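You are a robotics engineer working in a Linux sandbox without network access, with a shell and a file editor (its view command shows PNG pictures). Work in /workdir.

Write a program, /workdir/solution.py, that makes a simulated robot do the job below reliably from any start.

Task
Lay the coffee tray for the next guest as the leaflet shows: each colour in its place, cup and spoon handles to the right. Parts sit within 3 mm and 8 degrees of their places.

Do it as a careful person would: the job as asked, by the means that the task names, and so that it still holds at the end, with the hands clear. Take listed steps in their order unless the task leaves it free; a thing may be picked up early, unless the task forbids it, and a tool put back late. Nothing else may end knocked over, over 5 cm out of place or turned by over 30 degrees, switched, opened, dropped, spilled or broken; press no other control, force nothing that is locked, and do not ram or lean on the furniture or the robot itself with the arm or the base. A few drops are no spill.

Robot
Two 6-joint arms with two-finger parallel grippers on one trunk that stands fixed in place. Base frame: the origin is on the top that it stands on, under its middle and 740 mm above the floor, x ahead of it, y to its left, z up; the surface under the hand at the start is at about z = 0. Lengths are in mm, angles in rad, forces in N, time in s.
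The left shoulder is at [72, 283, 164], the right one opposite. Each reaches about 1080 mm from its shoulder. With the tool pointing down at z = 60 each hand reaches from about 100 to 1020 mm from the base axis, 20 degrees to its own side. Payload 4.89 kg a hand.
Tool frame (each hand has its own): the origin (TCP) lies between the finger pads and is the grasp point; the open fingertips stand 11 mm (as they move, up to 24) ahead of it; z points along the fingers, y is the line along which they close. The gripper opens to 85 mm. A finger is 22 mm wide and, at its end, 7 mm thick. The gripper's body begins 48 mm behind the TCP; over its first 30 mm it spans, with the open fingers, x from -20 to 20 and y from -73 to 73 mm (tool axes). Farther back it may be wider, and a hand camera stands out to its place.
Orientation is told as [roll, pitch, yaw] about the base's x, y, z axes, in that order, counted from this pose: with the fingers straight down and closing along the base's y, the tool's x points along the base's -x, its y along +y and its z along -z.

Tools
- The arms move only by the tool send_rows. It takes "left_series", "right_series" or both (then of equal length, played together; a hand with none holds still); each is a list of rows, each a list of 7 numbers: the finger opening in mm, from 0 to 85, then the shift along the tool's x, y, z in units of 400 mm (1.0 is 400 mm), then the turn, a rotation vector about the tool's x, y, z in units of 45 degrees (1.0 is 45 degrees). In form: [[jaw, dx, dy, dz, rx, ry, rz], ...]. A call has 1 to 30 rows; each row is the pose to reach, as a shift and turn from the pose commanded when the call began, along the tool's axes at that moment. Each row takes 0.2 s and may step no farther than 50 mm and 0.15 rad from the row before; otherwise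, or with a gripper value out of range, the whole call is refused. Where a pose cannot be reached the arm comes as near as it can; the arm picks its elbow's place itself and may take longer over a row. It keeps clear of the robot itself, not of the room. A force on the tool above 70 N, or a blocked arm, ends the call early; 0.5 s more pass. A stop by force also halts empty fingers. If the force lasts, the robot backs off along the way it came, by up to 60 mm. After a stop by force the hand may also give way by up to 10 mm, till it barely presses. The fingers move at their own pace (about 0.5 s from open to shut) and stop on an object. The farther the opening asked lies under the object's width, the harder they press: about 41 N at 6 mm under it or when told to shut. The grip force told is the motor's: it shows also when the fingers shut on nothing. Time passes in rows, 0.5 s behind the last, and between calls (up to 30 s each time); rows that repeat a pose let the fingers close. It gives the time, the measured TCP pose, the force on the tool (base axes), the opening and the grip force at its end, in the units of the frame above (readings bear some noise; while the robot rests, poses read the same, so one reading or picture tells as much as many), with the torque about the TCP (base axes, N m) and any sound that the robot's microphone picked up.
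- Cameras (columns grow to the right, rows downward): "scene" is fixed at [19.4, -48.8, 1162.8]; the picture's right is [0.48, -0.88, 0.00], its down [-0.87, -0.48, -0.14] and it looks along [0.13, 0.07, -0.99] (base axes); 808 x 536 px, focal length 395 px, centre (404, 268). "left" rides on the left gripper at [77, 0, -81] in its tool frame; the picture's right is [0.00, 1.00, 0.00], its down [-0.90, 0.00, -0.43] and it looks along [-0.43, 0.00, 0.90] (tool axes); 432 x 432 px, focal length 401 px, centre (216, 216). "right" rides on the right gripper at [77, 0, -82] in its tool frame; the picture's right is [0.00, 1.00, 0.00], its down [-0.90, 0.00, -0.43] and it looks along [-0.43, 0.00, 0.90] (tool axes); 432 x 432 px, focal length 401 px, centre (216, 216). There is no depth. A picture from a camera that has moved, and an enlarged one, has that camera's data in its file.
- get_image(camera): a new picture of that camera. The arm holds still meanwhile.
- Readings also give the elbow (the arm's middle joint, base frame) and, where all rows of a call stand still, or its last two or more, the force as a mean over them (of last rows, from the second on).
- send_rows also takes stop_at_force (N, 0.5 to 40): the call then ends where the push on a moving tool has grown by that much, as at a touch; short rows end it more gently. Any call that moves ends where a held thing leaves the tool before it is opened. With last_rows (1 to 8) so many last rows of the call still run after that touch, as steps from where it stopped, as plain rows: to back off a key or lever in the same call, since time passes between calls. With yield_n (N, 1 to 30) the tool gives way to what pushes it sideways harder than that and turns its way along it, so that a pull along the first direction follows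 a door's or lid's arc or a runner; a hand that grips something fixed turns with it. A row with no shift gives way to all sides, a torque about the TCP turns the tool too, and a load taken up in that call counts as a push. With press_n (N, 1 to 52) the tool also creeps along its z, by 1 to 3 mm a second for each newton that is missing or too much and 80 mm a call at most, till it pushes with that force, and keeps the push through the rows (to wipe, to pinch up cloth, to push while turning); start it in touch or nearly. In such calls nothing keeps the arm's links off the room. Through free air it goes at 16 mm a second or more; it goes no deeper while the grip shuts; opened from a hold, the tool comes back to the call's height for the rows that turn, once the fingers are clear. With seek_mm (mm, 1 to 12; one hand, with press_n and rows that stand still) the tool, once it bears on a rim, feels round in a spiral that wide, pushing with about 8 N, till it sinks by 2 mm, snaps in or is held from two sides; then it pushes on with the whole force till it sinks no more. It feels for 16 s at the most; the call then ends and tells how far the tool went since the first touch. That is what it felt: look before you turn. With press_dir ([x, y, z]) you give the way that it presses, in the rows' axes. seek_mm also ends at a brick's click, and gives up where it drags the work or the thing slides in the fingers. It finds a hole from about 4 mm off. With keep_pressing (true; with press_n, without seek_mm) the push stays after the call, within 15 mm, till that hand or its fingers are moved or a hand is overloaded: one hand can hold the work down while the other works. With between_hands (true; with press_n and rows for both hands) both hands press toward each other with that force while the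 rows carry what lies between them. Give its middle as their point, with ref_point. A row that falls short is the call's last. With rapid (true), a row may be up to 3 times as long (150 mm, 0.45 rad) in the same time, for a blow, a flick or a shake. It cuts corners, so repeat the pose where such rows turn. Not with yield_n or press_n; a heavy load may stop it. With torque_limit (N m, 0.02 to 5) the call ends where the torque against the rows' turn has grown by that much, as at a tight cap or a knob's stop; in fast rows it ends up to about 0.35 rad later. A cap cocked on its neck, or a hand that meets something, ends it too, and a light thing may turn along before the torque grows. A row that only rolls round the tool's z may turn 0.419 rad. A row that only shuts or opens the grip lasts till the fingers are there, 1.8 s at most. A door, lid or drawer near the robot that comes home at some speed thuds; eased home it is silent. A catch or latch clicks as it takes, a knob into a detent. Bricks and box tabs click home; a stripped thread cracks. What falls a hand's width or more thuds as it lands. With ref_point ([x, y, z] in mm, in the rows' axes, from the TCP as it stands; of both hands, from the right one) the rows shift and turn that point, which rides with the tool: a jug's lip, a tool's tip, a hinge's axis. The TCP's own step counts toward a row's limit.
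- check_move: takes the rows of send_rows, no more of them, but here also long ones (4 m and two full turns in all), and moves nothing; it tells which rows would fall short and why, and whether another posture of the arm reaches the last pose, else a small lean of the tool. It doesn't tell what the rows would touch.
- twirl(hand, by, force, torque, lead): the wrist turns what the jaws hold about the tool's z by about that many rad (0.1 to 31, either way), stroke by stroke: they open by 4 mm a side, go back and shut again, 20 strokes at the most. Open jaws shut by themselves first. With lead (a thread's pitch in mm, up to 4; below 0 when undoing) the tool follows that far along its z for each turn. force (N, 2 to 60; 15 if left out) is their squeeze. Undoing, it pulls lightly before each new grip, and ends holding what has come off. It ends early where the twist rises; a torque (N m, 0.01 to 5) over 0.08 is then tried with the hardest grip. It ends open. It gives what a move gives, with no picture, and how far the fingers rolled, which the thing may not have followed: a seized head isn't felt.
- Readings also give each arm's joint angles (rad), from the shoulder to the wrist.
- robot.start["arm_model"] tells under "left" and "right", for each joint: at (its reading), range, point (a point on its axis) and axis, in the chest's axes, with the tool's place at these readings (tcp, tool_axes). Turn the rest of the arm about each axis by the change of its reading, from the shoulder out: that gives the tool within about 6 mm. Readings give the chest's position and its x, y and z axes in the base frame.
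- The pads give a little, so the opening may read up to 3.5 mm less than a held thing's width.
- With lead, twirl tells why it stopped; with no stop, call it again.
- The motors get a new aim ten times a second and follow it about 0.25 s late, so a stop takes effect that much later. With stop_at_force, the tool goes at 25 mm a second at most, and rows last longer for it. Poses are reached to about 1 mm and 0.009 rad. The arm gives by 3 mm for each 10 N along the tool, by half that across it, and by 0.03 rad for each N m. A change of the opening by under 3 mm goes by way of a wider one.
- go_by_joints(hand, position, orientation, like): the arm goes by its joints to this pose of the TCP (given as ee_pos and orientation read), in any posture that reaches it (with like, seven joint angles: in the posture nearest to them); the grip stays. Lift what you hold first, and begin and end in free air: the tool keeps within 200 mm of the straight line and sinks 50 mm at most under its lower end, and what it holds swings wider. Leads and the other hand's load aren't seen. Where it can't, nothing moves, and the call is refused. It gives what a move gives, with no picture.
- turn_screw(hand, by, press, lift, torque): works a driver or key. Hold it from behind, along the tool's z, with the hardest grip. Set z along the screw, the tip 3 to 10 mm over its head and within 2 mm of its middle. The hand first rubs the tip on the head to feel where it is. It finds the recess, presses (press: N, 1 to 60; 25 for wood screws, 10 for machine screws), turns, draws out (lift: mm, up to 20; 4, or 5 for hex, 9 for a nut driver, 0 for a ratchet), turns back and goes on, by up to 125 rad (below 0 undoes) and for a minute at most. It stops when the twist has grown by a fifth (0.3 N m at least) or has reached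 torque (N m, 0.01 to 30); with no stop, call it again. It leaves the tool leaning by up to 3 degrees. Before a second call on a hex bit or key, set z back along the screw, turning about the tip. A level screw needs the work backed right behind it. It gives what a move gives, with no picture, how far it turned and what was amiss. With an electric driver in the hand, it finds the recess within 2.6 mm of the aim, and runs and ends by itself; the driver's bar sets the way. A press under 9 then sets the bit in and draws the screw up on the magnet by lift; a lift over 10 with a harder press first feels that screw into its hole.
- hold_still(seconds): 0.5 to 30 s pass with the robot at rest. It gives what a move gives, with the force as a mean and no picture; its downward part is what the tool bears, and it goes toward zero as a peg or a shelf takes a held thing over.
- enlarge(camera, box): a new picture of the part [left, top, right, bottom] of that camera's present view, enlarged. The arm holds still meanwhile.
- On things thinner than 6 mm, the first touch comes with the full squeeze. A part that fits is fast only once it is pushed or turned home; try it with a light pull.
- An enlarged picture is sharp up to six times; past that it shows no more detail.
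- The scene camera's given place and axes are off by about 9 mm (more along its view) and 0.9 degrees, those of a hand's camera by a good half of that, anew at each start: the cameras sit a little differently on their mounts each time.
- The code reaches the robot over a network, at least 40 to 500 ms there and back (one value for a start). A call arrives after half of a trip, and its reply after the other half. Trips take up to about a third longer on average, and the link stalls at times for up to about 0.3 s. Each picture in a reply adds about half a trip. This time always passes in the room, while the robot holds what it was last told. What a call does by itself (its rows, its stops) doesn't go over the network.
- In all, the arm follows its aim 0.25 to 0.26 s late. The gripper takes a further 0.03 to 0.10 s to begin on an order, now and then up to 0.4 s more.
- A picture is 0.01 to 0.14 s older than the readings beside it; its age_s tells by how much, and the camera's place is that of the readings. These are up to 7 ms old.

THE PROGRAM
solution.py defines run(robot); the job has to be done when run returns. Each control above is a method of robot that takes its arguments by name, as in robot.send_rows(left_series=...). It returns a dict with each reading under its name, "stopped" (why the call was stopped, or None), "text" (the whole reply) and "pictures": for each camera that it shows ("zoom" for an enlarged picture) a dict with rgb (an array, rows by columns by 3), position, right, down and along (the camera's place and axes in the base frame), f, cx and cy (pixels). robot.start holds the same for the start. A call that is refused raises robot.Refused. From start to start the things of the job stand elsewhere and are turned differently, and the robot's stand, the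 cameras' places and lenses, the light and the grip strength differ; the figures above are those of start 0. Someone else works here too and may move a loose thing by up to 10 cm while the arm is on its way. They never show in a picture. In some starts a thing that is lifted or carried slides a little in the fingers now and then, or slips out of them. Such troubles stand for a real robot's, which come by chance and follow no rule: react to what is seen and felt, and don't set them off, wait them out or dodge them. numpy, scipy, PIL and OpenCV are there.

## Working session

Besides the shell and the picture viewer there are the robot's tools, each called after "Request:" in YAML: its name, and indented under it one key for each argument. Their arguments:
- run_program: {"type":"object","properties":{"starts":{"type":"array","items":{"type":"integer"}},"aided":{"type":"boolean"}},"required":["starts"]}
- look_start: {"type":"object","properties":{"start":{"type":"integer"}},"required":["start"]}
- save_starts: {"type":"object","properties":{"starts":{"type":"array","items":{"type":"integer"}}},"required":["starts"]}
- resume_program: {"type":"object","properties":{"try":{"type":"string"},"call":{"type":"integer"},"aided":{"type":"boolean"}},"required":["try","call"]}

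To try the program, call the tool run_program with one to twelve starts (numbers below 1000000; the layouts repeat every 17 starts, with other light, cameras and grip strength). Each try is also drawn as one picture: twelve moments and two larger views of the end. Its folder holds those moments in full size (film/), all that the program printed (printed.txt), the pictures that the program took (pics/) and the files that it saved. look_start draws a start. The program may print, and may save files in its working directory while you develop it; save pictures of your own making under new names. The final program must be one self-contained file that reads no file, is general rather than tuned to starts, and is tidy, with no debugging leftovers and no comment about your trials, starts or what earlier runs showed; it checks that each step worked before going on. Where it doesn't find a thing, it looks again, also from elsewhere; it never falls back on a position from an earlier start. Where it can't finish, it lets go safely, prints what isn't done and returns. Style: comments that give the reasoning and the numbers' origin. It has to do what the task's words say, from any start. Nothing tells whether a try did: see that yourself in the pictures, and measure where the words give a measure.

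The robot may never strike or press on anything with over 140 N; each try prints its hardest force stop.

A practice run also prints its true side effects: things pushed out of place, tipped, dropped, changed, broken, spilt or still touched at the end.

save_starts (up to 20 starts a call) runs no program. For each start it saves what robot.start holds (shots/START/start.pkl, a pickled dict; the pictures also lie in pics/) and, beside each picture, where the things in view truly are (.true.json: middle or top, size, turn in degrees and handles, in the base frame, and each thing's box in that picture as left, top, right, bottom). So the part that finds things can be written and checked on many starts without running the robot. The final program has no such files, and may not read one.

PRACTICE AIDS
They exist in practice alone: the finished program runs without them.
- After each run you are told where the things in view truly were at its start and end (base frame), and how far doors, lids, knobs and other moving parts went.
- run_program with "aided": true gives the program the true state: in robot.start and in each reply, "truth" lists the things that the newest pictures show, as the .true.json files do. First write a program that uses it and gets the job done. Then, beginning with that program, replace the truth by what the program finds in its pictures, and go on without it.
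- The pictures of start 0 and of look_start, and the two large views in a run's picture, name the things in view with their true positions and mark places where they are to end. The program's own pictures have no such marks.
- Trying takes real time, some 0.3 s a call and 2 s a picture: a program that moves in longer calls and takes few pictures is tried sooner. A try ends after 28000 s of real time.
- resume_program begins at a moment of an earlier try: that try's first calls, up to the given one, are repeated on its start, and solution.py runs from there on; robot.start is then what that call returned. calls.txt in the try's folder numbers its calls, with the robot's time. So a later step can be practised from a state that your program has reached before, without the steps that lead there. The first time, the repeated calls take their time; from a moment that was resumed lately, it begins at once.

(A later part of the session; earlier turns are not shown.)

```bash
cd /workdir && cat src/d_arm.py
```

```text
# ---------------------------------------------------------------------------------- obstacles

SIDES = ring(1, 0, count=12)


def prism(points, pose):
    """Half-spaces (normal, offset) of an upright twelve-sided prism round a thing's points."""
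    points = apply(pose, points)
    normals = np.vstack([SIDES @ frame(yaw=angles(pose)[0])[:3, :3].T, [0, 0, 1]])
    return np.c_[normals, (points @ normals.T).max(0)]


def leaflet_solid(pose, spare=0.0):
    """The leaflet with its stand, as a prism whose front leans back."""
    half = SHEET_HALF + spare
    solid = prism(block(STAND_DEPTH / 2, half, 0, SHEET_TOP, (STAND_DEPTH / 2, 0)), pose)
    front = pose[:3, :3] @ (-np.sin(SHEET_LEAN), 0, np.cos(SHEET_LEAN))
    solid[6] = *front, front @ pose[:3, 3] + 3
    return solid


# The camera mast between the arms, as rods (end, end, radius): foot, clamp plate and pole.
MAST = [((-25, 0, 0), (-25, 0, 60), 56), ((-120, 0, 100), (35, 0, 100), 32),
        ((-25, 0, 100), (-170, 0, 800), 24)]


def gaps(points, solids, rods):
    """Distance from each point to the nearest solid or rod."""
    nearest = np.full(points.shape[:-1], np.inf)
    for solid in solids:
        nearest = np.minimum(nearest, (points @ solid[:, :3].T - solid[:, 3]).max(-1))
    for start, end, radius in rods:
        line, rays = np.subtract(end, start), points - start
        share = np.clip(rays @ line / (line @ line), 0, 1)
        nearest = np.minimum(nearest, norm(rays - share[..., None] * line, axis=-1) - radius)
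    return nearest


NO_LOAD = np.zeros((0, 4))


def hand_balls(opening):
    """The hand as balls (x, y, z, radius) in the tool's frame; the bulky ones include a margin."""
    half, lead = opening / 2, tip_lead(opening)
    balls = [(83, 0, -93, 30), (50, 0, -100, 20)]                   # camera and bracket
    balls += [(0, 0, z, 48) for z in (-100, -135, -170, -205)]      # gripper body and wrist
    for side in (-1, 1):
        for x in (-7.5, 0, 7.5):
            balls += [(x, side * (half + r), lead - back, r)
                      for back, r in ((3.5, 3.5), (10, 4), (18, 4.5), (27, 5.5))]
        balls += [(x, side * (half + 12), lead - 41, 12) for x in (-5, 5)]
        balls += [(0, side * y, -62, 24) for y in (12, half + 10)]
    return np.array(balls, float)


# The robot keeps these balls round fingers, gripper and camera, and one round the first wrist
# joint, off its own base and upper arm; they are fitted to what check_move allows.
BERTH = np.array([(0, 47, -31, 45), (0, -47, -31, 45), (0, 0, -122, 88), (70, 0, -102, 43)])
WRIST_BERTH = 84


# --------------------------------------------------------------------------------------- arms

class Arm:
    """One arm with its gripper and camera."""

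    def __init__(self, robot, name):
        self.robot, self.name = robot, name
        self._read(robot.start)
        self.aim = self.pose            # the pose now commanded, as far as it is known
        self.doubt = 4.0                # the variance of that, in mm^2
        self.opening = 85.0             # as last asked for
        self.mount = np.eye(4)          # the camera's true pose in its given frame
        self.tray = None                # the tray's pose, once this arm is calibrated on it
        self.white = None               # the table's colour to this camera
        self.load = NO_LOAD             # balls round what the hand holds
        self.barred = []                # tool poses that were tried in vain
        self.lens = inv(self.pose) @ camera_frame(robot.start["pictures"][name])

        model = robot.start["arm_model"][name]
        joints = np.array(model["point"]) + robot.start["chest position"]
        across = np.array(model["axis"][1])
        self.base = joints[0]
        self.offsets = (joints - self.base) @ across        # of each joint from the arm's plane
        in_plane = joints - np.outer(self.offsets, across)
        self.upper, self.fore = norm(np.diff(in_plane[2:5], axis=0), axis=1)
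        wrist_axis = np.array(model["axis"][5])
        self.wrist = abs((joints[6] - joints[5]) @ wrist_axis)
        tip = np.array(model["tcp"]) + robot.start["chest position"] - joints[5]
        self.hand = abs(tip @ self.pose[:3, 2])
        self.ranges = np.array(model["range"])
        self.outward = np.sign(self.base[1])

    def _read(self, reading):
        roll, pitch, yaw = reading[self.name + "_orientation"]
        self.pose = tool_frame(reading[self.name + "_ee_pos"], yaw, pitch, roll)
        self.width = reading[self.name + "_grip_width"]

    @property
    def yaw(self):
        return angles(self.pose @ FINGERS_DOWN)[0]

    def posture(self, pose):
        """(joint places, heading of the hand) with the elbow up, or None if out of reach.

        The heading is the hand's yaw counted without wrapping, as the last joint has to turn.
        """
        pointing = pose[:3, 2]
        wrist3 = pose[:3, 3] - self.hand * pointing
        out = wrist3 - self.base
        if np.hypot(*out[:2]) < abs(self.offsets[6]) + 25:
            return None
        azimuth = np.arctan2(out[1], out[0]) - np.arcsin(self.offsets[6] / np.hypot(*out[:2]))
        ahead = np.array([np.cos(azimuth), np.sin(azimuth), 0])
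        across = np.array([-ahead[1], ahead[0], 0])
        link = unit(np.cross(pointing, across))
        wrist2 = wrist3 - self.wrist * link
        far, high = (wrist2 - self.base) @ ahead, wrist2[2] - self.base[2]
        bend = np.arccos(np.clip((far ** 2 + high ** 2 - self.upper ** 2 - self.fore ** 2)
                                 / (2 * self.upper * self.fore), -1, 1))
        lift = np.arctan2(far, high) - np.arctan2(self.fore * np.sin(bend),
                                                  self.upper + self.fore * np.cos(bend))
        twist = np.arctan2(pose[:3, 0] @ np.cross(pointing, link), -pose[:3, 0] @ link)
        # Keep off the joints' stops, the stretched elbow and the wrist's singular pose.
        if not (abs(azimuth) < self.ranges[0, 1] - 0.3 and abs(twist) < self.ranges[6, 1] - 0.1
                and self.ranges[1, 0] + 0.1 < lift < self.ranges[1, 1] - 0.1
                and 0.3 < bend < self.ranges[3, 1] - 0.095 and abs(pointing @ across) < 0.92):
            return None
        rise = self.upper * (np.sin(lift) * ahead + (0, 0, np.cos(lift)))
        shoulder = self.base + self.offsets[1] * across
        wrist1 = wrist2 + (self.offsets[4] - self.offsets[5]) * across
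        places = np.array([shoulder, shoulder + rise, self.base + self.offsets[3] * across + rise,
                           wrist1, wrist2, wrist3])
        yaw = angles(pose @ FINGERS_DOWN)[0]
        return places, yaw + 2 * np.pi * np.round((azimuth + twist - yaw) / (2 * np.pi))

    def rods(self, places, whole=False):
        """The base and upper arm as rods; with whole, the rest of the arm too."""
        shoulder, elbow, elbow_in, wrist1, wrist2, wrist3 = places
        rods = [(self.base * (1, 1, 0), self.base, 76), (self.base, shoulder, 68),
                (shoulder, elbow, 58)]
        if whole:
            rods += [(elbow, elbow_in, 68), (elbow_in, wrist1, 50), (wrist1, wrist2, 56),
                     (wrist2, wrist3, 56), (wrist3, self.pose[:3, 3], 105)]
        return rods

    def series(self, poses):
        """Poses as the robot takes them."""
        rows, last = [], np.zeros(3)
        for step in (inv(self.aim) @ pose for pose in poses):
            # Past half a turn the rotation vector has to grow on rather than flip.
            turn = rotvec(step)
            last = min(turn, turn - 2 * np.pi * unit(turn), key=lambda option: norm(option - last))
            rows.append([self.opening, *(step[:3, 3] / 400), *(last / (np.pi / 4))])
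        return {self.name + "_series": rows}

    def reaches(self, poses, drop):
        """Whether the robot itself finds that it can go through these poses, and so far down."""
        down = [above(poses[-1], -depth) for depth in np.linspace(0, drop, 7)[1:] if drop]
        picks = np.unique(np.linspace(0, len(poses) - 1, 30 - len(down)).round().astype(int))
        try:
            reply = self.robot.check_move(**self.series([poses[index] for index in picks] + down))
        except self.robot.Refused:
            return False
        log("   check", len(picks), reply["text"][:120]) if "fall short" in reply["text"] else None
        return "fall short" not in reply["text"]

    def send(self, poses, **options):
        """Play poses as rows; returns why the call was stopped, or None."""
        try:
            reading = self.robot.send_rows(**self.series(poses), **options)
        except self.robot.Refused as refusal:
            raise Mishap(refusal) from None
        self._read(reading)
        # Rows count from the commanded pose, which the arm meets only to a millimetre. Over short
        # moves it is averaged from the readings; after a long or broken-off one it starts anew.
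        way = distance(self.aim, poses[-1])
        self.doubt += (0.015 * way) ** 2
        if reading["stopped"] or distance(self.pose, poses[-1]) > 3 or "press_n" in options:
            self.aim, self.doubt = self.pose, 0.1
        elif way > 0.3:
            share = self.doubt / (self.doubt + 0.1)
            self.aim, self.doubt = between(poses[-1], self.pose, share), (1 - share) * self.doubt
        else:
            self.aim = poses[-1]
        return reading["stopped"]

    def follow(self, poses):
        """Play a path of any length, and come to rest at its end."""
        poses = list(poses) + [poses[-1]]
        for part in (poses[first:first + 30] for first in range(0, len(poses), 30)):
            stopped = self.send(part)
            if stopped:
                raise Mishap(stopped)
            if distance(self.pose, part[-1]) > 9.5:
                raise Mishap("the %s hand fell short of its goal" % self.name)

    def line(self, goal, stride, turn=0.1):
        """Rows on the straight way to a nearby pose."""
        count = int(max(norm(goal[:3, 3] - self.aim[:3, 3]) / stride,
                        norm(rotvec(inv(self.aim) @ goal)) / turn)) + 1
        return [between(self.aim, goal, share) for share in np.arange(1, count + 1) / count]

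    def glide(self, goal, stride=20.0):
        self.follow(self.line(goal, stride))

    def feel(self, goal, stride):
        """Move to goal, but stop at a touch of 3 N (five times the noise); True if it touched."""
        rows = self.line(goal, stride)
        for first in range(0, len(rows), 30):
            if self.send(rows[first:first + 30], stop_at_force=3):
                return True
        if distance(self.pose, goal) > 6:
            raise Mishap("the %s hand fell short of its goal" % self.name)
        return False

    def set_fingers(self, opening):
        self.opening = float(np.clip(opening, 0, 85))
        stopped = self.send([self.aim] * 2)
        if stopped:
            raise Mishap(stopped)

    def carry(self, kind, held):
        self.load = np.c_[apply(held, kind.points), np.zeros(len(kind.points))]

    def look(self, box=None):
        if box is None:
            return View(self.robot.get_image(camera=self.name)["pictures"][self.name], self)
        return View(self.robot.enlarge(camera=self.name, box=box)["pictures"]["zoom"], self)

    def enlarge(self, view, point, half):
        """An enlarged picture of so many mm round a point that the present view shows."""
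        half = int(np.clip(half / view.pixel_size(point), 36, 200))
        left, top = np.clip(view.project(point).astype(int) - half, 0, view.size - 2 * half).tolist()
        return self.look([left, top, left + 2 * half, top + 2 * half])

    def viewpoint(self, target, distance, yaw, lean):
        """The tool pose whose camera looks at target, leaning so far from straight down."""
        built_in = np.arctan2(-self.lens[0, 2], self.lens[2, 2])
        pose = tool_frame((0, 0, 0), yaw, built_in - lean)
        return shifted(pose, target - apply(pose @ self.lens, (0, 0, distance)))


class Room:
    """What the arms have to keep clear of, and ways round it."""

    def __init__(self, arms):
        self.arms = arms
        self.solids = {}    # by owner, lists of half-space sets

    def rods(self, arm, margin=0.0):
        """The mast and the other arm."""
        rods = list(MAST)
        for other in self.arms:
            posture = other.posture(other.pose)
            if other is not arm and posture:
                rods += [(start, end, radius + margin * (index > 0)) for index, (start, end, radius)
                         in enumerate(other.rods(posture[0], whole=True))]
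        return rods

    def clearance(self, arm, poses, opening, load=None, ignore=()):
        """The least gap at each pose; minus infinity where the arm cannot take it."""
        solids = [solid for owner, group in self.solids.items() if owner not in ignore
                  for solid in group]
        balls = np.vstack([hand_balls(opening), arm.load if load is None else load])
        result = np.full(len(poses), -np.inf)
        reached, bodies, own = [], [], []
        for index, pose in enumerate(poses):
            posture = arm.posture(pose)
            if posture:
                places = posture[0]
                hand = apply(pose, balls[:, :3])
                forearm = np.linspace(places[2], places[3], 6)
                reached.append(index)
                bodies.append(np.vstack([hand, places[1:3], forearm[1:], places[4:]]))
                centres = np.vstack([apply(pose, BERTH[:, :3]), places[3], hand])
                near = gaps(centres, [], arm.rods(places)) - np.r_[BERTH[:, 3], WRIST_BERTH, balls[:, 3]]
                # The berth is a margin in itself, so a few mm beyond it count as ample room.
                own.append(min(4 * near[:5].min(), near[5:].min()))
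        if reached:
            bodies, radii = np.array(bodies), np.r_[balls[:, 3], [88] * 2, [58] * 7]
            # The robot keeps a wider berth of its own arms than their size calls for.
            free = np.minimum(gaps(bodies, solids, self.rods(arm, 30)), bodies[..., 2]) - radii
            result[reached] = np.minimum(free.min(1), own)
        return result

    def in_sight(self, arm, pose, points, edge=0.47):
        """Which points the camera would have in its picture, unhidden, with the tool at pose."""
        camera = pose @ arm.lens
        local = apply(inv(camera), points)
        x, y = (local[:, :2] / np.maximum(local[:, 2:], 1)).T
        # The picture spans 0.54 of the depth each way, and the fingers fill its lower corners.
        framed = (abs(x) < edge) & (abs(y) < edge) & ((abs(x) < edge - 0.2) | (y < edge - 0.39))
        posture = arm.posture(pose)
        rods = self.rods(arm) + (arm.rods(posture[0]) if posture else [])
        rays = np.linspace(points[framed], camera[:3, 3], 14)[:-1]
        framed[framed] = gaps(rays, self.solids.get("leaflet", []), rods).min(0) > 5
        return framed

    def route(self, arm, goal, drop):
        """Rows to goal: up as far as need be, across (if need be by a detour), and down.

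        None if there is no way, or if the arm could not go on down from there by `drop`.
        """
        ends = []
        for pose in (arm.aim, goal):
            posture = arm.posture(pose)
            yaw, pitch, roll = angles(pose @ FINGERS_DOWN)
            ends.append(np.r_[pose[:3, 3], posture[1] if posture else yaw, pitch, roll])
        start, end = ends
        middle, base = (start + end)[:2] / 2, arm.base[:2]
        away = unit(middle - base)
        detours = [[middle + aside] for aside in ((0, 0), 80 * away, (-100, 0), 180 * away, (-200, 0),
                                                  300 * away, (100, 0), (250, 0))]
        # From behind its own base the hand has to come round in an arc.
        bearings = np.linspace(*(np.arctan2(*(key[:2] - base)[::-1]) for key in ends), 5)
        detours += [base + radius * np.c_[np.cos(bearings), np.sin(bearings)] for radius in (200, 300)]
        loaded = len(arm.load) > 0
        if loaded:
            # Round the tray, 60 mm out, and in from its front or from one of its ends.
            (_, y_from, _), (x, y, _) = apply(inv(arm.tray), [start[:3], end[:3]])
            front, side = -TRAY_HALF[0] - 60, np.sign(y_from) * (TRAY_HALF[1] + 60)
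            detours += [apply(arm.tray, way)[:, :2] for way in (
                [(front, y, 0)], [(front, side, 0), (front, y, 0)],
                [(x, side, 0)], [(-35, side, 0), (-35, y, 0)])]

        def effort(keys):
            """The way's length. Should a load fall, it had best fall a short way onto the open table,
            not onto the tray or into the gap behind it."""
            points = np.linspace(keys[:-1, :3], keys[1:, :3], 12)
            weights = np.ones(points.shape[:2])
            if loaded:
                x, y, z = np.moveaxis(apply(inv(arm.tray), points), -1, 0)
                awkward = (x > -TRAY_HALF[0] - 30) & (abs(y) < TRAY_HALF[1] + 30)
                weights += (1 + 5 * awkward) * np.maximum(z, 0) / 40
            return weights.mean(0) @ norm(points[-1] - points[0], axis=1)

        options = [np.array([start, end])]
        for more, detour, rise in itertools.product((0, 15, 30, 50, 80, 120, 170, 250, 330),
                                                    detours, (1000, 60)):
            keys = np.vstack([start, np.linspace(start, end, len(detour) + 2), end])
            keys[2:-2, :2], keys[2:-2, 2] = detour, max(start[2], end[2]) + more
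            keys[[1, -2], 2] = np.minimum(keys[2, 2], keys[[0, -1], 2] + rise)
            options.append(keys)
        for keys in itertools.islice(self.clear_ones(arm, sorted(options, key=effort)), 3):
            # The added row lets the arm settle before a picture is taken.
            rows = self.rows(keys, 25 if loaded else 40) + [goal]
            if arm.reaches(rows, drop):
                return rows
        return None

    def clear_ones(self, arm, options):
        """The ways that are free, first those with the full margin.

        20 mm allow for the corners that the lagging arm cuts, and for a load that slides. Near
        its ends a way may be as tight as these are.
        """
        @cache
        def along(index, stride):
            poses = np.array(self.rows(options[index], stride))
            from_ends = norm(poses[:, None, :3, 3] - ends[:, :3], axis=-1)
            return self.clearance(arm, poses, opening), from_ends

        opening, ends = max(arm.opening, arm.width), options[0][[0, -1]]
        at_ends = self.clearance(arm, [tool_frame(key[:3], *key[3:]) for key in ends], opening)
        at_ends[np.isinf(at_ends)] = np.inf
        for margin, widening in ((20, 0.2), (8, 0.05), (8, 0)):
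            for index, keys in enumerate(options):
                if all((gap >= np.minimum(margin, (at_ends - 2 + widening * ways).min(1))).all()
                       for gap, ways in (along(index, stride) for stride in (60, 15))):
                    yield keys

    @staticmethod
    def rows(keys, stride):
        poses = []
        for start, end in zip(keys, keys[1:]):
            count = int(np.ceil(max(norm((end - start)[:3]) / stride,
                                    abs((end - start)[3:]).sum() / 0.125) - 1e-6))
            poses += [tool_frame(key[:3], *key[3:]) for key in np.linspace(start, end, count + 1)[1:]]
        return poses or [tool_frame(keys[-1][:3], *keys[-1][3:])]

    def travel(self, arm, goal, height=0.0):
        """Go to so high over goal if there is a way there and on down; True if there was."""
        rows = self.route(arm, above(goal, height), height)
        if rows:
            arm.follow(rows)
        return bool(rows)
```

```bash
cd /workdir && sed -n 1,470p src/e_job.py
```

```text
# ------------------------------------------------------------------------- finding the things

# For the left arm: the point looked at along the tray, the hand's turn, the camera's lean and its
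# distance. Only views that differ in all of these tell the mount's error from the tray's.
CALIBRATION_VIEWS = np.array([(-70, 0, 0.15, 380), (70, -0.9, 0.6, 330), (0, -1.9, 0.45, 240),
                              (-90, 0, 0.45, 230), (100, 0.2, 0.3, 260), (0, 1.7, 0.5, 330)])


@dataclass(eq=False)
class Sort:
    """Parts that may stand in for each other."""
    kind: Kind
    tint: np.ndarray


@dataclass(eq=False)
class Thing:
    sort: Sort
    pose: np.ndarray
    quality: float = 1.0


@dataclass(eq=False)
class Place:
    name: str
    sort: Sort
    seat: np.ndarray        # the part's pose in the tray's frame
    thing: Thing = None     # once it lies there
    trouble: str = "its turn did not come"


def top_of(thing):
    return apply(thing.pose, thing.sort.kind.points)[:, 2].max()


def tip_height(pose, grip):
    return apply(pose, oblong(11, grip.opening / 2, tip_lead(grip.width)))[:, 2].min()


def raised(poses, height):
    """Tool poses moved up, but square to the closing line, so that the fingers pass a leaning part."""
    closing, poses = poses[..., :3, 1], poses.copy()
    way = (0, 0, 1) - closing[..., 2:] * closing
    poses[..., :3, 3] += way * height / np.maximum(way[..., 2:], 0.4)
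    return poses


def look_height(thing, grip, pose):
    """How far the tool has to rise from a grip for its fingertips to be 8 mm over the part."""
    return top_of(thing) + 8 - tip_height(pose, grip)


def coincide(view, first, second):
    """Whether two sightings claim the same spot, on the table or in the picture."""
    def covers(thing, other):
        pixels = view.project(apply(thing.pose, thing.sort.kind.points)).astype(np.float32)
        middle = view.project(apply(other.pose, other.sort.kind.middle))
        return cv2.pointPolygonTest(cv2.convexHull(pixels), middle.tolist(), False) > 0

    apart = norm(first.pose[:2, 3] - second.pose[:2, 3])
    return apart < 28 or apart < 60 and covers(first, second) and covers(second, first)


class Scene:
    """What is known of the table, and the looking that it takes to know it."""

    def __init__(self, robot):
        self.arms = [Arm(robot, "left"), Arm(robot, "right")]
        self.room = Room(self.arms)
        self.arm = None         # the one at work; the other is parked
        self.tray = None
        self.places = []
        self.loose = []
        self.last_seen = None   # where a part was lost from sight
        self.failures = []      # (sort, spot) of the tries that got no grip on a part
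        self.fallen = set()     # sorts of which a part may lie anyhow
        self.searched = set()   # sorts for which the whole table has been searched

    def park(self, arm):
        """Turn the arm away from the table's middle, with its hand high over everything."""
        for turn in arm.outward * np.array([1.25, 1.0, 0.7]):
            pose = tool_frame(apply(frame(arm.base * (1, 1, 0), turn), (420, 0, 450)), turn)
            if distance(arm.pose, pose) < 20 or self.room.travel(arm, pose):
                return
        raise Mishap("the %s arm cannot get out of the way" % arm.name)

    def use(self, arm):
        if arm is not self.arm:
            self.park(self.arms[1 - self.arms.index(arm)])
            self.arm = arm

    def free_views(self, arm, poses, points):
        return [pose for pose, gap in zip(poses, self.room.clearance(arm, poses, 85))
                if gap > 15 and self.room.in_sight(arm, pose, points).all()]

    def look_from(self, arm, poses, points):
        """Go to the first of the poses that is free and shows the points, and take a picture."""
        if not len(arm.load):
            arm.opening = 85.0
        for pose in self.free_views(arm, poses, points)[:6]:
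            with suppress(Mishap):
                if self.room.travel(arm, pose):
                    return arm.look()
        return None

    def look_at(self, arm, target, far, lean=0.15):
        """A picture of a point from above, with as little turning of the hand as will do."""
        poses = [arm.viewpoint(target, far, arm.yaw + turn, lean + more) for more in (0, 0.25, 0.5)
                 for turn in sorted(np.arange(-7, 9) * 0.4, key=abs)]
        return self.look_from(arm, poses, target[None])

    def set_tray(self, tray):
        self.tray = tray
        self.room.solids["tray"] = [prism(points, tray) for points in TRAY_BLOCKS]

    def find_tray(self):
        for arm in self.arms:
            # 400 mm is well over the leaflet, the tallest thing on the table.
            arm.glide(shifted(arm.pose, (-60, 0, 400 - arm.pose[2, 3])), 40)
        # The hands start to either side of the job.
        middle = np.mean([arm.pose[1, 3] for arm in self.arms])
        poses = [frame(yaw=yaw) for yaw in np.radians(np.arange(-15, 16, 1.5))]
        for y in middle + np.array([0, -250, 250, -500, 500, -750, 750, -125, 125]):
            arm = self.arms[1] if y < 100 else self.arms[0]
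            self.use(arm)
            target = np.array([330, y, 0])
            view = self.look_at(arm, target, 560)
            for _, pose in search(view, TRAY, poses, target, (200, 250), 0.3)[:1] if view else ():
                score, tray = refine([view], TRAY, pose, on_table(pose))
                log("tray", round(score, 2), tray[:3, 3])
                if score > 0.45:
                    self.set_tray(tray)
                    # The wall, and what stands beyond the job's left end: a lampshade of 110 mm,
                    # and further on taller things.
                    self.room.solids["wall"] = [
                        prism(block(100, 3000, 0, 3000, (AREA_X[1] + 100, 0)), tray)]
                    self.room.solids["beyond"] = [
                        prism(block(500, 500, 0, height, (0, AREA_Y[1] + 500 + gap)), tray)
                        for gap, height in ((5, 115), (180, 320))]
                    # Until the leaflet is measured, all the room where it may stand is barred.
                    self.room.solids["leaflet"] = [
                        leaflet_solid(tray @ frame((TRAY_HALF[0] + 10, 0, 0)), 110)]
                    return
        raise Mishap("the tray was not found")

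    def calibrate(self, arm):
        """Find the camera's true mount from views of the tray at several turns and leans."""
        middle = apply(self.tray, (0, 0, TRAY_TOP))
        if norm(middle[:2] - arm.base[:2]) > 800:
            return
        self.use(arm)
        facing = np.arctan2(*(middle - arm.base)[1::-1])
        for _ in range(2):
            views = []
            for along, turn, lean, far in CALIBRATION_VIEWS * (arm.outward, arm.outward, 1, 1):
                target = apply(self.tray, (0, along, TRAY_TOP))
                poses = [arm.viewpoint(target, far + more, facing + turn * less, lean + tilt)
                         for less in (1, 0.8, 0.5) for more in (0, 60) for tilt in (0, 0.2, -0.2)]
                views.append(self.look_from(arm, poses, target[None]))
            views = [view for view in views if view]
            if len(views) < 4:
                return
            tray, match = calibrate(views, self.tray)
            log(arm.name, len(views), round(match, 2), tray[:3, 3], round(angles(tray)[0], 4), arm.mount[:3, 3], rotvec(arm.mount) * 1000)
            if match > 0.6:
                # Each arm keeps its own measure of the tray, unless the tray has moved since.
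                for each in self.arms:
                    if each is arm or each.tray is not None and distance(each.tray, tray) > 4:
                        each.tray = tray
                self.set_tray(tray)
                return
            arm.mount = np.eye(4)
            self.refind_tray()

    def move_tray(self, tray):
        """The arm at work has seen the tray at another pose; what lies in it has moved along."""
        move = tray @ inv(self.tray if self.arm.tray is None else self.arm.tray)
        log("TRAY MOVED", (move @ self.tray - self.tray)[:2, 3], np.degrees(angles(move)[0]).round(2))
        self.set_tray(move @ self.tray)
        for arm in self.arms:
            arm.tray = None if arm.tray is None else move @ arm.tray
        for place in self.places:
            if place.thing:
                self.put(place.thing, move @ place.thing.pose)

    def refind_tray(self):
        view = self.look_at(self.arm, self.tray[:3, 3], 430)
        poses = [frame(yaw=angles(self.tray)[0] + yaw)
                 for yaw in np.radians(np.arange(-30, 31, 1.5))]
        hits = search(view, TRAY, poses, self.tray[:3, 3], (120, 120), 0.2) if view else []
        if not hits:
            raise Mishap("the tray is not to be seen")
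        log("refind tray", hits[0][0])
        self.move_tray(follow_tray(refine([view], TRAY, hits[0][1], on_table(hits[0][1]))[1], view, 1.0))

    def read_leaflet(self, arm):
        """Measure where the leaflet stands, and list the places with the colours that it shows."""
        self.use(arm)
        heading = angles(self.tray)[0]
        poses = [frame((0, 0, 0), heading + yaw) @ frame((0, 100, 0))
                 for yaw in np.radians(np.arange(-20, 21, 2))]
        for y, far in ((-100, 380), (-100, 470), (0, 420), (-200, 420)):
            target = apply(self.tray, (190, y, 45))
            view = self.look_from(arm, [arm.viewpoint(target, far, heading + yaw, lean)
                                        for yaw in (0, 0.3, -0.3) for lean in (0.75, 0.6)],
                                  apply(self.tray, [(100, y, 40)]))
            hits = search(view, LEAFLET, poses, target * (1, 1, 0), (80, 150), 0.7) if view else []
            if not hits:
                continue
            pose = refine([view], LEAFLET, hits[0][1], on_table(hits[0][1]))[1]
            zoom = arm.enlarge(view, apply(pose @ PANEL, (0, 0, 0)), 75)
            score, pose = refine([zoom], LEAFLET, pose, on_table(pose))
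            log("leaflet", round(hits[0][0], 2), round(score, 2), apply(pose, (96.5, 0, 0)))
            if score > 0.7:
                break
        else:
            return
        self.room.solids["leaflet"] = [leaflet_solid(pose)]

        panel = pose @ PANEL
        paper = zoom.colour(apply(panel, grid((-100, 0, 100), (-215, 215))))
        white = self.white(view) * paper.mean() / self.white(view).mean()
        for kind, seats in STEPS:
            sort = Sort(kind, kind.tint)
            for number, (x, y) in enumerate(seats, 1):
                if kind.tint is None:
                    printed = zoom.colour(apply(panel, grid(x + np.arange(-2, 3), y + np.arange(-6, 7))))
                    # The paper is about twice as bright as the table.
                    sort = Sort(kind, tint(1.9 * printed, white))
                    log(kind.name, sort.tint)
                name = kind.name if len(seats) == 1 else "%s %d" % (kind.name, number)
                self.places.append(Place(name, sort, frame((x, y, kind.floor), HANDLE_RIGHT)))

    def cells(self, spacing, on_tray=False):
        """Points all over the free table."""
        cells = grid(np.arange(*AREA_X, spacing), np.arange(*AREA_Y, spacing))
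        cells = apply(self.tray, cells)
        return cells[self.in_area(cells, on_tray)]

    def in_area(self, points, on_tray):
        """At which of the points a part could be."""
        x, y, _ = apply(inv(self.tray), points).T
        feet = [(arm.base * (1, 1, 0), arm.base, 90) for arm in self.arms]
        fixtures = self.room.solids["leaflet"] + self.room.solids["wall"]
        return ((AREA_X[0] <= x) & (AREA_Y[0] <= y) & (y < AREA_Y[1])
                & (on_tray | (abs(x) > TRAY_HALF[0] + 8) | (abs(y) > TRAY_HALF[1] + 8))
                & (gaps(points * (1, 1, 0), fixtures, MAST + feet) > 12))

    def white(self, view):
        """The table's colour in this view; if it shows too little of it, as it was last seen."""
        cells = self.cells(15)
        cells = cells[self.room.in_sight(view.arm, view.tool, cells, 0.52)]
        if view.shows(cells).sum() > 20 or view.arm.white is None:
            view.arm.white = view.colour(cells) if len(cells) else np.median(view.rgb, axis=(0, 1))
        return view.arm.white

    def put(self, thing, pose):
        """Note where a part is, so that the arms keep clear of it and of its stand."""
        kind, thing.pose = thing.sort.kind, pose
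        self.room.solids[thing] = [prism(hull, pose) for hull in kind.shape.hulls]
        waits = upright(pose) and abs(pose[2, 3] - kind.waiting) < 0.1
        self.room.solids[thing, "stand"] = [prism(points, pose) for points in kind.stand if waits]

    def add(self, thing):
        self.loose.append(thing)
        self.put(thing, thing.pose)

    def forget(self, thing):
        self.room.solids.pop(thing, None)
        self.room.solids.pop((thing, "stand"), None)
        if thing in self.loose:
            self.loose.remove(thing)

    def trust(self, thing):
        """A sighting's quality, halved for each try that has failed at its spot."""
        return thing.quality / 2 ** sum(sort is thing.sort and norm(spot - thing.pose[:2, 3]) < 20
                                        for sort, spot in self.failures)

    def at_hand(self, sort):
        return sum(thing.sort is sort and self.trust(thing) > 0.17 for thing in self.loose)

    def missing(self, sort):
        return sum(place.sort is sort and not place.thing for place in self.places) > self.at_hand(sort)

    def judge(self, view, white, kind, score, pose):
        """The thing that a fit stands for; its quality tells how well outline and colour agree."""
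        # Steel is as bright or as dark as what it mirrors.
        weights = (0.7, 0.7, 0.4) if kind is SPOON else 1
        tints = [tint(view.colour(apply(pose, points)), white) * weights
                 for points in ([kind.patch] if upright(pose) else [kind.patch, kind.core])]
        alike, sort = best_of((likeness(seen, place.sort.tint), place.sort) for seen in tints
                              for place in self.places if place.sort.kind is kind)
        if kind is MILK and not upright(pose):      # only its top is blue
            alike = max(alike, likeness(tints[1], WHITE))
        if kind is POT and upright(pose):
            alike *= shows_inside(view, pose)
        return Thing(sort, pose, score * np.sqrt(alike))

    def credible(self, view, thing, on_tray=False):
        middle = apply(thing.pose, [thing.sort.kind.middle])
        return (thing.quality > 0.22 and self.in_area(middle, on_tray)[0]
                and self.room.in_sight(view.arm, view.tool, middle, 0.52)[0])

    def sightings(self, view, white, kind):
        """The parts of a kind that a view seems to show, on the table or on their stand."""
        poses = [frame((0, 0, kind.waiting), angles(self.tray)[0] + HANDLE_RIGHT + turn)
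                 for turn in ((0, -0.06, 0.06, -0.12, 0.12) if kind.stand else (0,))]
        hits = search(view, CUP_RIM if kind is CUP else kind.shape, poses, *view.footprint(), 0.33)
        found = [self.judge(view, white, kind, *sharpen(view, kind, pose)) for score, pose in hits
                 if self.credible(view, self.judge(view, white, kind, score, pose))]
        return [thing for thing in found if thing.quality > 0.25]

    def notice(self, view):
        """Bring the list of loose parts up to date with a view of the table."""
        arm, white = view.arm, self.white(view)
        for thing in list(self.loose):
            kind = thing.sort.kind
            if (self.room.in_sight(arm, view.tool, apply(thing.pose, kind.points)).all()
                    and locate(view, kind, thing.pose, 6)[0] < 0.25):
                log("   gone", view.index, kind.name, thing.pose[:2, 3])
                self.forget(thing)
        kinds = dict.fromkeys(place.sort.kind for place in self.places if not place.thing)
        found = [thing for kind in kinds for thing in self.sightings(view, white, kind)]
        for thing in sorted(found, key=lambda thing: -thing.quality):
            kind = thing.sort.kind
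            rivals = [other for other in self.loose if coincide(view, thing, other)]
            if any(other.sort is thing.sort for other in rivals):
                continue
            # From afar, round things pass for each other, and any strip or blotch can look
            # somewhat like a part; enlarged, they do not.
            others = []
            if rivals or thing.quality < 0.65 or kind is SPOON:
                if not self.missing(thing.sort):
                    continue
                zoom = arm.enlarge(view, apply(thing.pose, kind.middle), 25 + abs(kind.points).max())
                thing, *others = [
                    self.judge(zoom, white, each.sort.kind, *locate(zoom, each.sort.kind, each.pose, 6))
                    for each in [thing] + rivals]
                log("   zoom", zoom.index, kind.name, round(thing.quality, 2), thing.pose[:2, 3], [(o.sort.kind.name, round(float(o.quality), 2)) for o in others])
            if thing.quality > max([0.4] + [other.quality for other in others]):
                for other in rivals:
                    self.forget(other)
                self.add(thing)
                log("   seen", view.index, kind.name, round(thing.quality, 2), thing.pose[:2, 3])

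    def hunt(self, view, sort):
        """Look in a view for a part that may have fallen, and so may lie anyhow, even on the tray."""
        kind, known, white = sort.kind, list(self.loose), self.white(view)
        self.notice(view)
        leads = [thing for thing in self.loose if thing.sort is sort and thing not in known]
        for thing in leads:
            self.forget(thing)
        self.hide_known(view)
        middle, half = view.footprint()
        for poses in resting_poses(kind, view.pixel_size(middle), TRAY_TOP / 2):
            leads += [self.judge(view, white, kind, *hit)
                      for hit in search(view, kind.shape, poses, middle, half, 0.3)]
        leads = [lead for lead in leads if lead.sort is sort and self.credible(view, lead, on_tray=True)]
        spots, found = [], []
        for lead in sorted(leads, key=lambda thing: -self.trust(thing)):
            spot = apply(lead.pose, kind.middle)
            if len(spots) < 4 and all(norm(spot - other) > 25 for other in spots):
                spots.append(spot)
                log("   lead", view.index, round(lead.quality, 2), spot, round(np.degrees(tilt_of(lead.pose))))
                found += self.examine(sort, spot)
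                if found and self.trust(found[-1]) > 0.6:
                    break
        if found:
            self.add(max(found, key=self.trust))

    def hide_known(self, view):
        for thing in self.loose + [place.thing for place in self.places if place.thing]:
            view.hide(thing.sort.kind.shape, thing.pose, 1.5)

    def examine(self, sort, spot):
        """The part near a point as two close views show it, in a list; empty if they show none."""
        arm, kind = self.arm, sort.kind
        top = self.look_at(arm, spot, 220)
        aside = [arm.viewpoint(spot, 220, arm.yaw + way * turn, lean) for lean in (0.6, 0.45)
                 for turn in (1.2, 0.8, 1.6, 2.2, 0.4, 0) for way in (1, -1)]
        side = self.look_from(arm, aside, spot[None])
        if not (top and side):
            return []
        white = self.white(top)
        self.hide_known(top)
        self.hide_known(side)
        score, pose = locate_stray(top, side, kind, spot)
        log("   examined", top.index, side.index, round(self.judge(top, white, kind, score, pose).quality, 2), pose[:3, 3], np.degrees(angles(pose)).round(), err(kind, pose))
        # The tray's rim is a bright strip like a spoon's handle, but no spoon can rest along it.
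        rim = [prism(points, self.tray) for points in TRAY_RIMS]
        if score < 0.5 or kind is SPOON and gaps(pose[None, :3, 3] * (1, 1, 0), rim, [])[0] < 5:
            return []
        thing = self.judge(top, white, kind, score, self.read_pot(pose) if kind is POT else pose)
        return [thing] if thing.sort is sort and thing.quality > 0.22 else []

    def read_pot(self, pose):
        """The pot's outline is the same either way up, so look at one of its ends."""
        middle, axis = apply(pose, POT.middle), np.arctan2(pose[1, 2], pose[0, 2])
        poses = [self.arm.viewpoint(middle, 220, axis + end + askew, lean)
                 for askew in (0, 0.6, -0.6) for end in BOTH_WAYS for lean in (0.15, 0.6, 0.8)]
        # The more the view runs along its axis, the deeper it goes into the mouth.
        poses.sort(key=lambda tool: -abs((tool @ self.arm.lens)[:3, 2] @ pose[:3, 2]))
        view = self.look_from(self.arm, poses, middle[None])
        if view is None:
            return pose
        away, toward = sorted((pose, upended(POT, pose)), key=lambda pose: (inv(pose) @ view.pose)[2, 3])
        log("   pot end", view.index, shows_inside(view, toward))
        return toward if shows_inside(view, toward) else away

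    def look_for(self, thing, spot, fallen=False):
        """A part is not as it was thought to be: look round the spot where it was last."""
        sort, self.last_seen = thing.sort, np.r_[spot[:2], 0]
        self.forget(thing)
        if fallen:
            self.fallen.add(sort)
            self.searched.discard(sort)
        view = self.look_at(self.arm, self.last_seen, 340)
        if view and sort not in self.fallen:
            self.notice(view)
        if view and (sort in self.fallen or self.missing(sort)):
            self.hunt(view, sort)

    def survey(self, sorts, far, fallen=False):
        """Look over the table from so far until all the parts of these sorts have been seen."""
        cells = self.cells(30, on_tray=fallen) + (0, 0, 25)
        unseen = np.ones(len(cells), bool)
        for own_side in (True, False):
            for arm in sorted(self.arms, key=lambda arm: arm is not self.arm):
                if arm.tray is None:
                    continue
                untried = unseen & (norm(cells[:, :2] - arm.base[:2], axis=1) < 950)
                if own_side and all(other.tray is not None for other in self.arms):
                    untried &= cells[:, 1] * arm.outward > -40
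                while untried.sum() > (12 if own_side else 0) and any(map(self.missing, sorts)):
                    self.use(arm)
                    target, view = self.look_over(arm, cells[untried], far)
                    if view:
                        unseen &= ~self.room.in_sight(arm, arm.pose, cells)
                        if fallen:
                            self.hunt(view, sorts[0])
                        else:
                            self.notice(view)
                    untried &= unseen & (norm(cells - target, axis=1) > 70)

    def look_over(self, arm, cells, far):
        """A picture that takes in as many of the cells as it can, and the cell that it aims at."""
        worth = np.ones(len(cells))
        if self.last_seen is not None:
            worth /= 1 + (norm(cells - self.last_seen, axis=1) / 200) ** 2
        crowd = np.exp(-(norm(cells[:, None] - cells, axis=-1) / (0.35 * far)) ** 4) @ worth
        target = cells[crowd.argmax()]
        poses = self.free_views(arm, [arm.viewpoint(target, far, yaw, lean) for lean in (0.1, 0.35)
                                      for yaw in np.arange(12) * np.pi / 6], target[None])
        poses.sort(key=lambda pose: 4 * abs(arm.posture(pose)[1] - arm.yaw)
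                   - self.room.in_sight(arm, pose, cells).sum())
        return target, self.look_from(arm, poses, target[None])

    def find(self, sort):
        """A loose part of this sort; if none is known, looks everywhere, and then more closely."""
        for far, fallen in ((430, False), (340, True)):
            if not self.at_hand(sort) and sort not in self.searched:
                self.survey([sort], far, fallen)
        if not self.at_hand(sort):
            self.searched.add(sort)
        things = [thing for thing in self.loose if thing.sort is sort]
        if not things:
            raise NotFound("it was not found")
        # One that lies on the tray may be in the way of the next. Else the nearest goes first, and
        # so to the seat further out: the arm cannot always fold enough to go from near to near.
        return max(things, key=lambda thing: (
```

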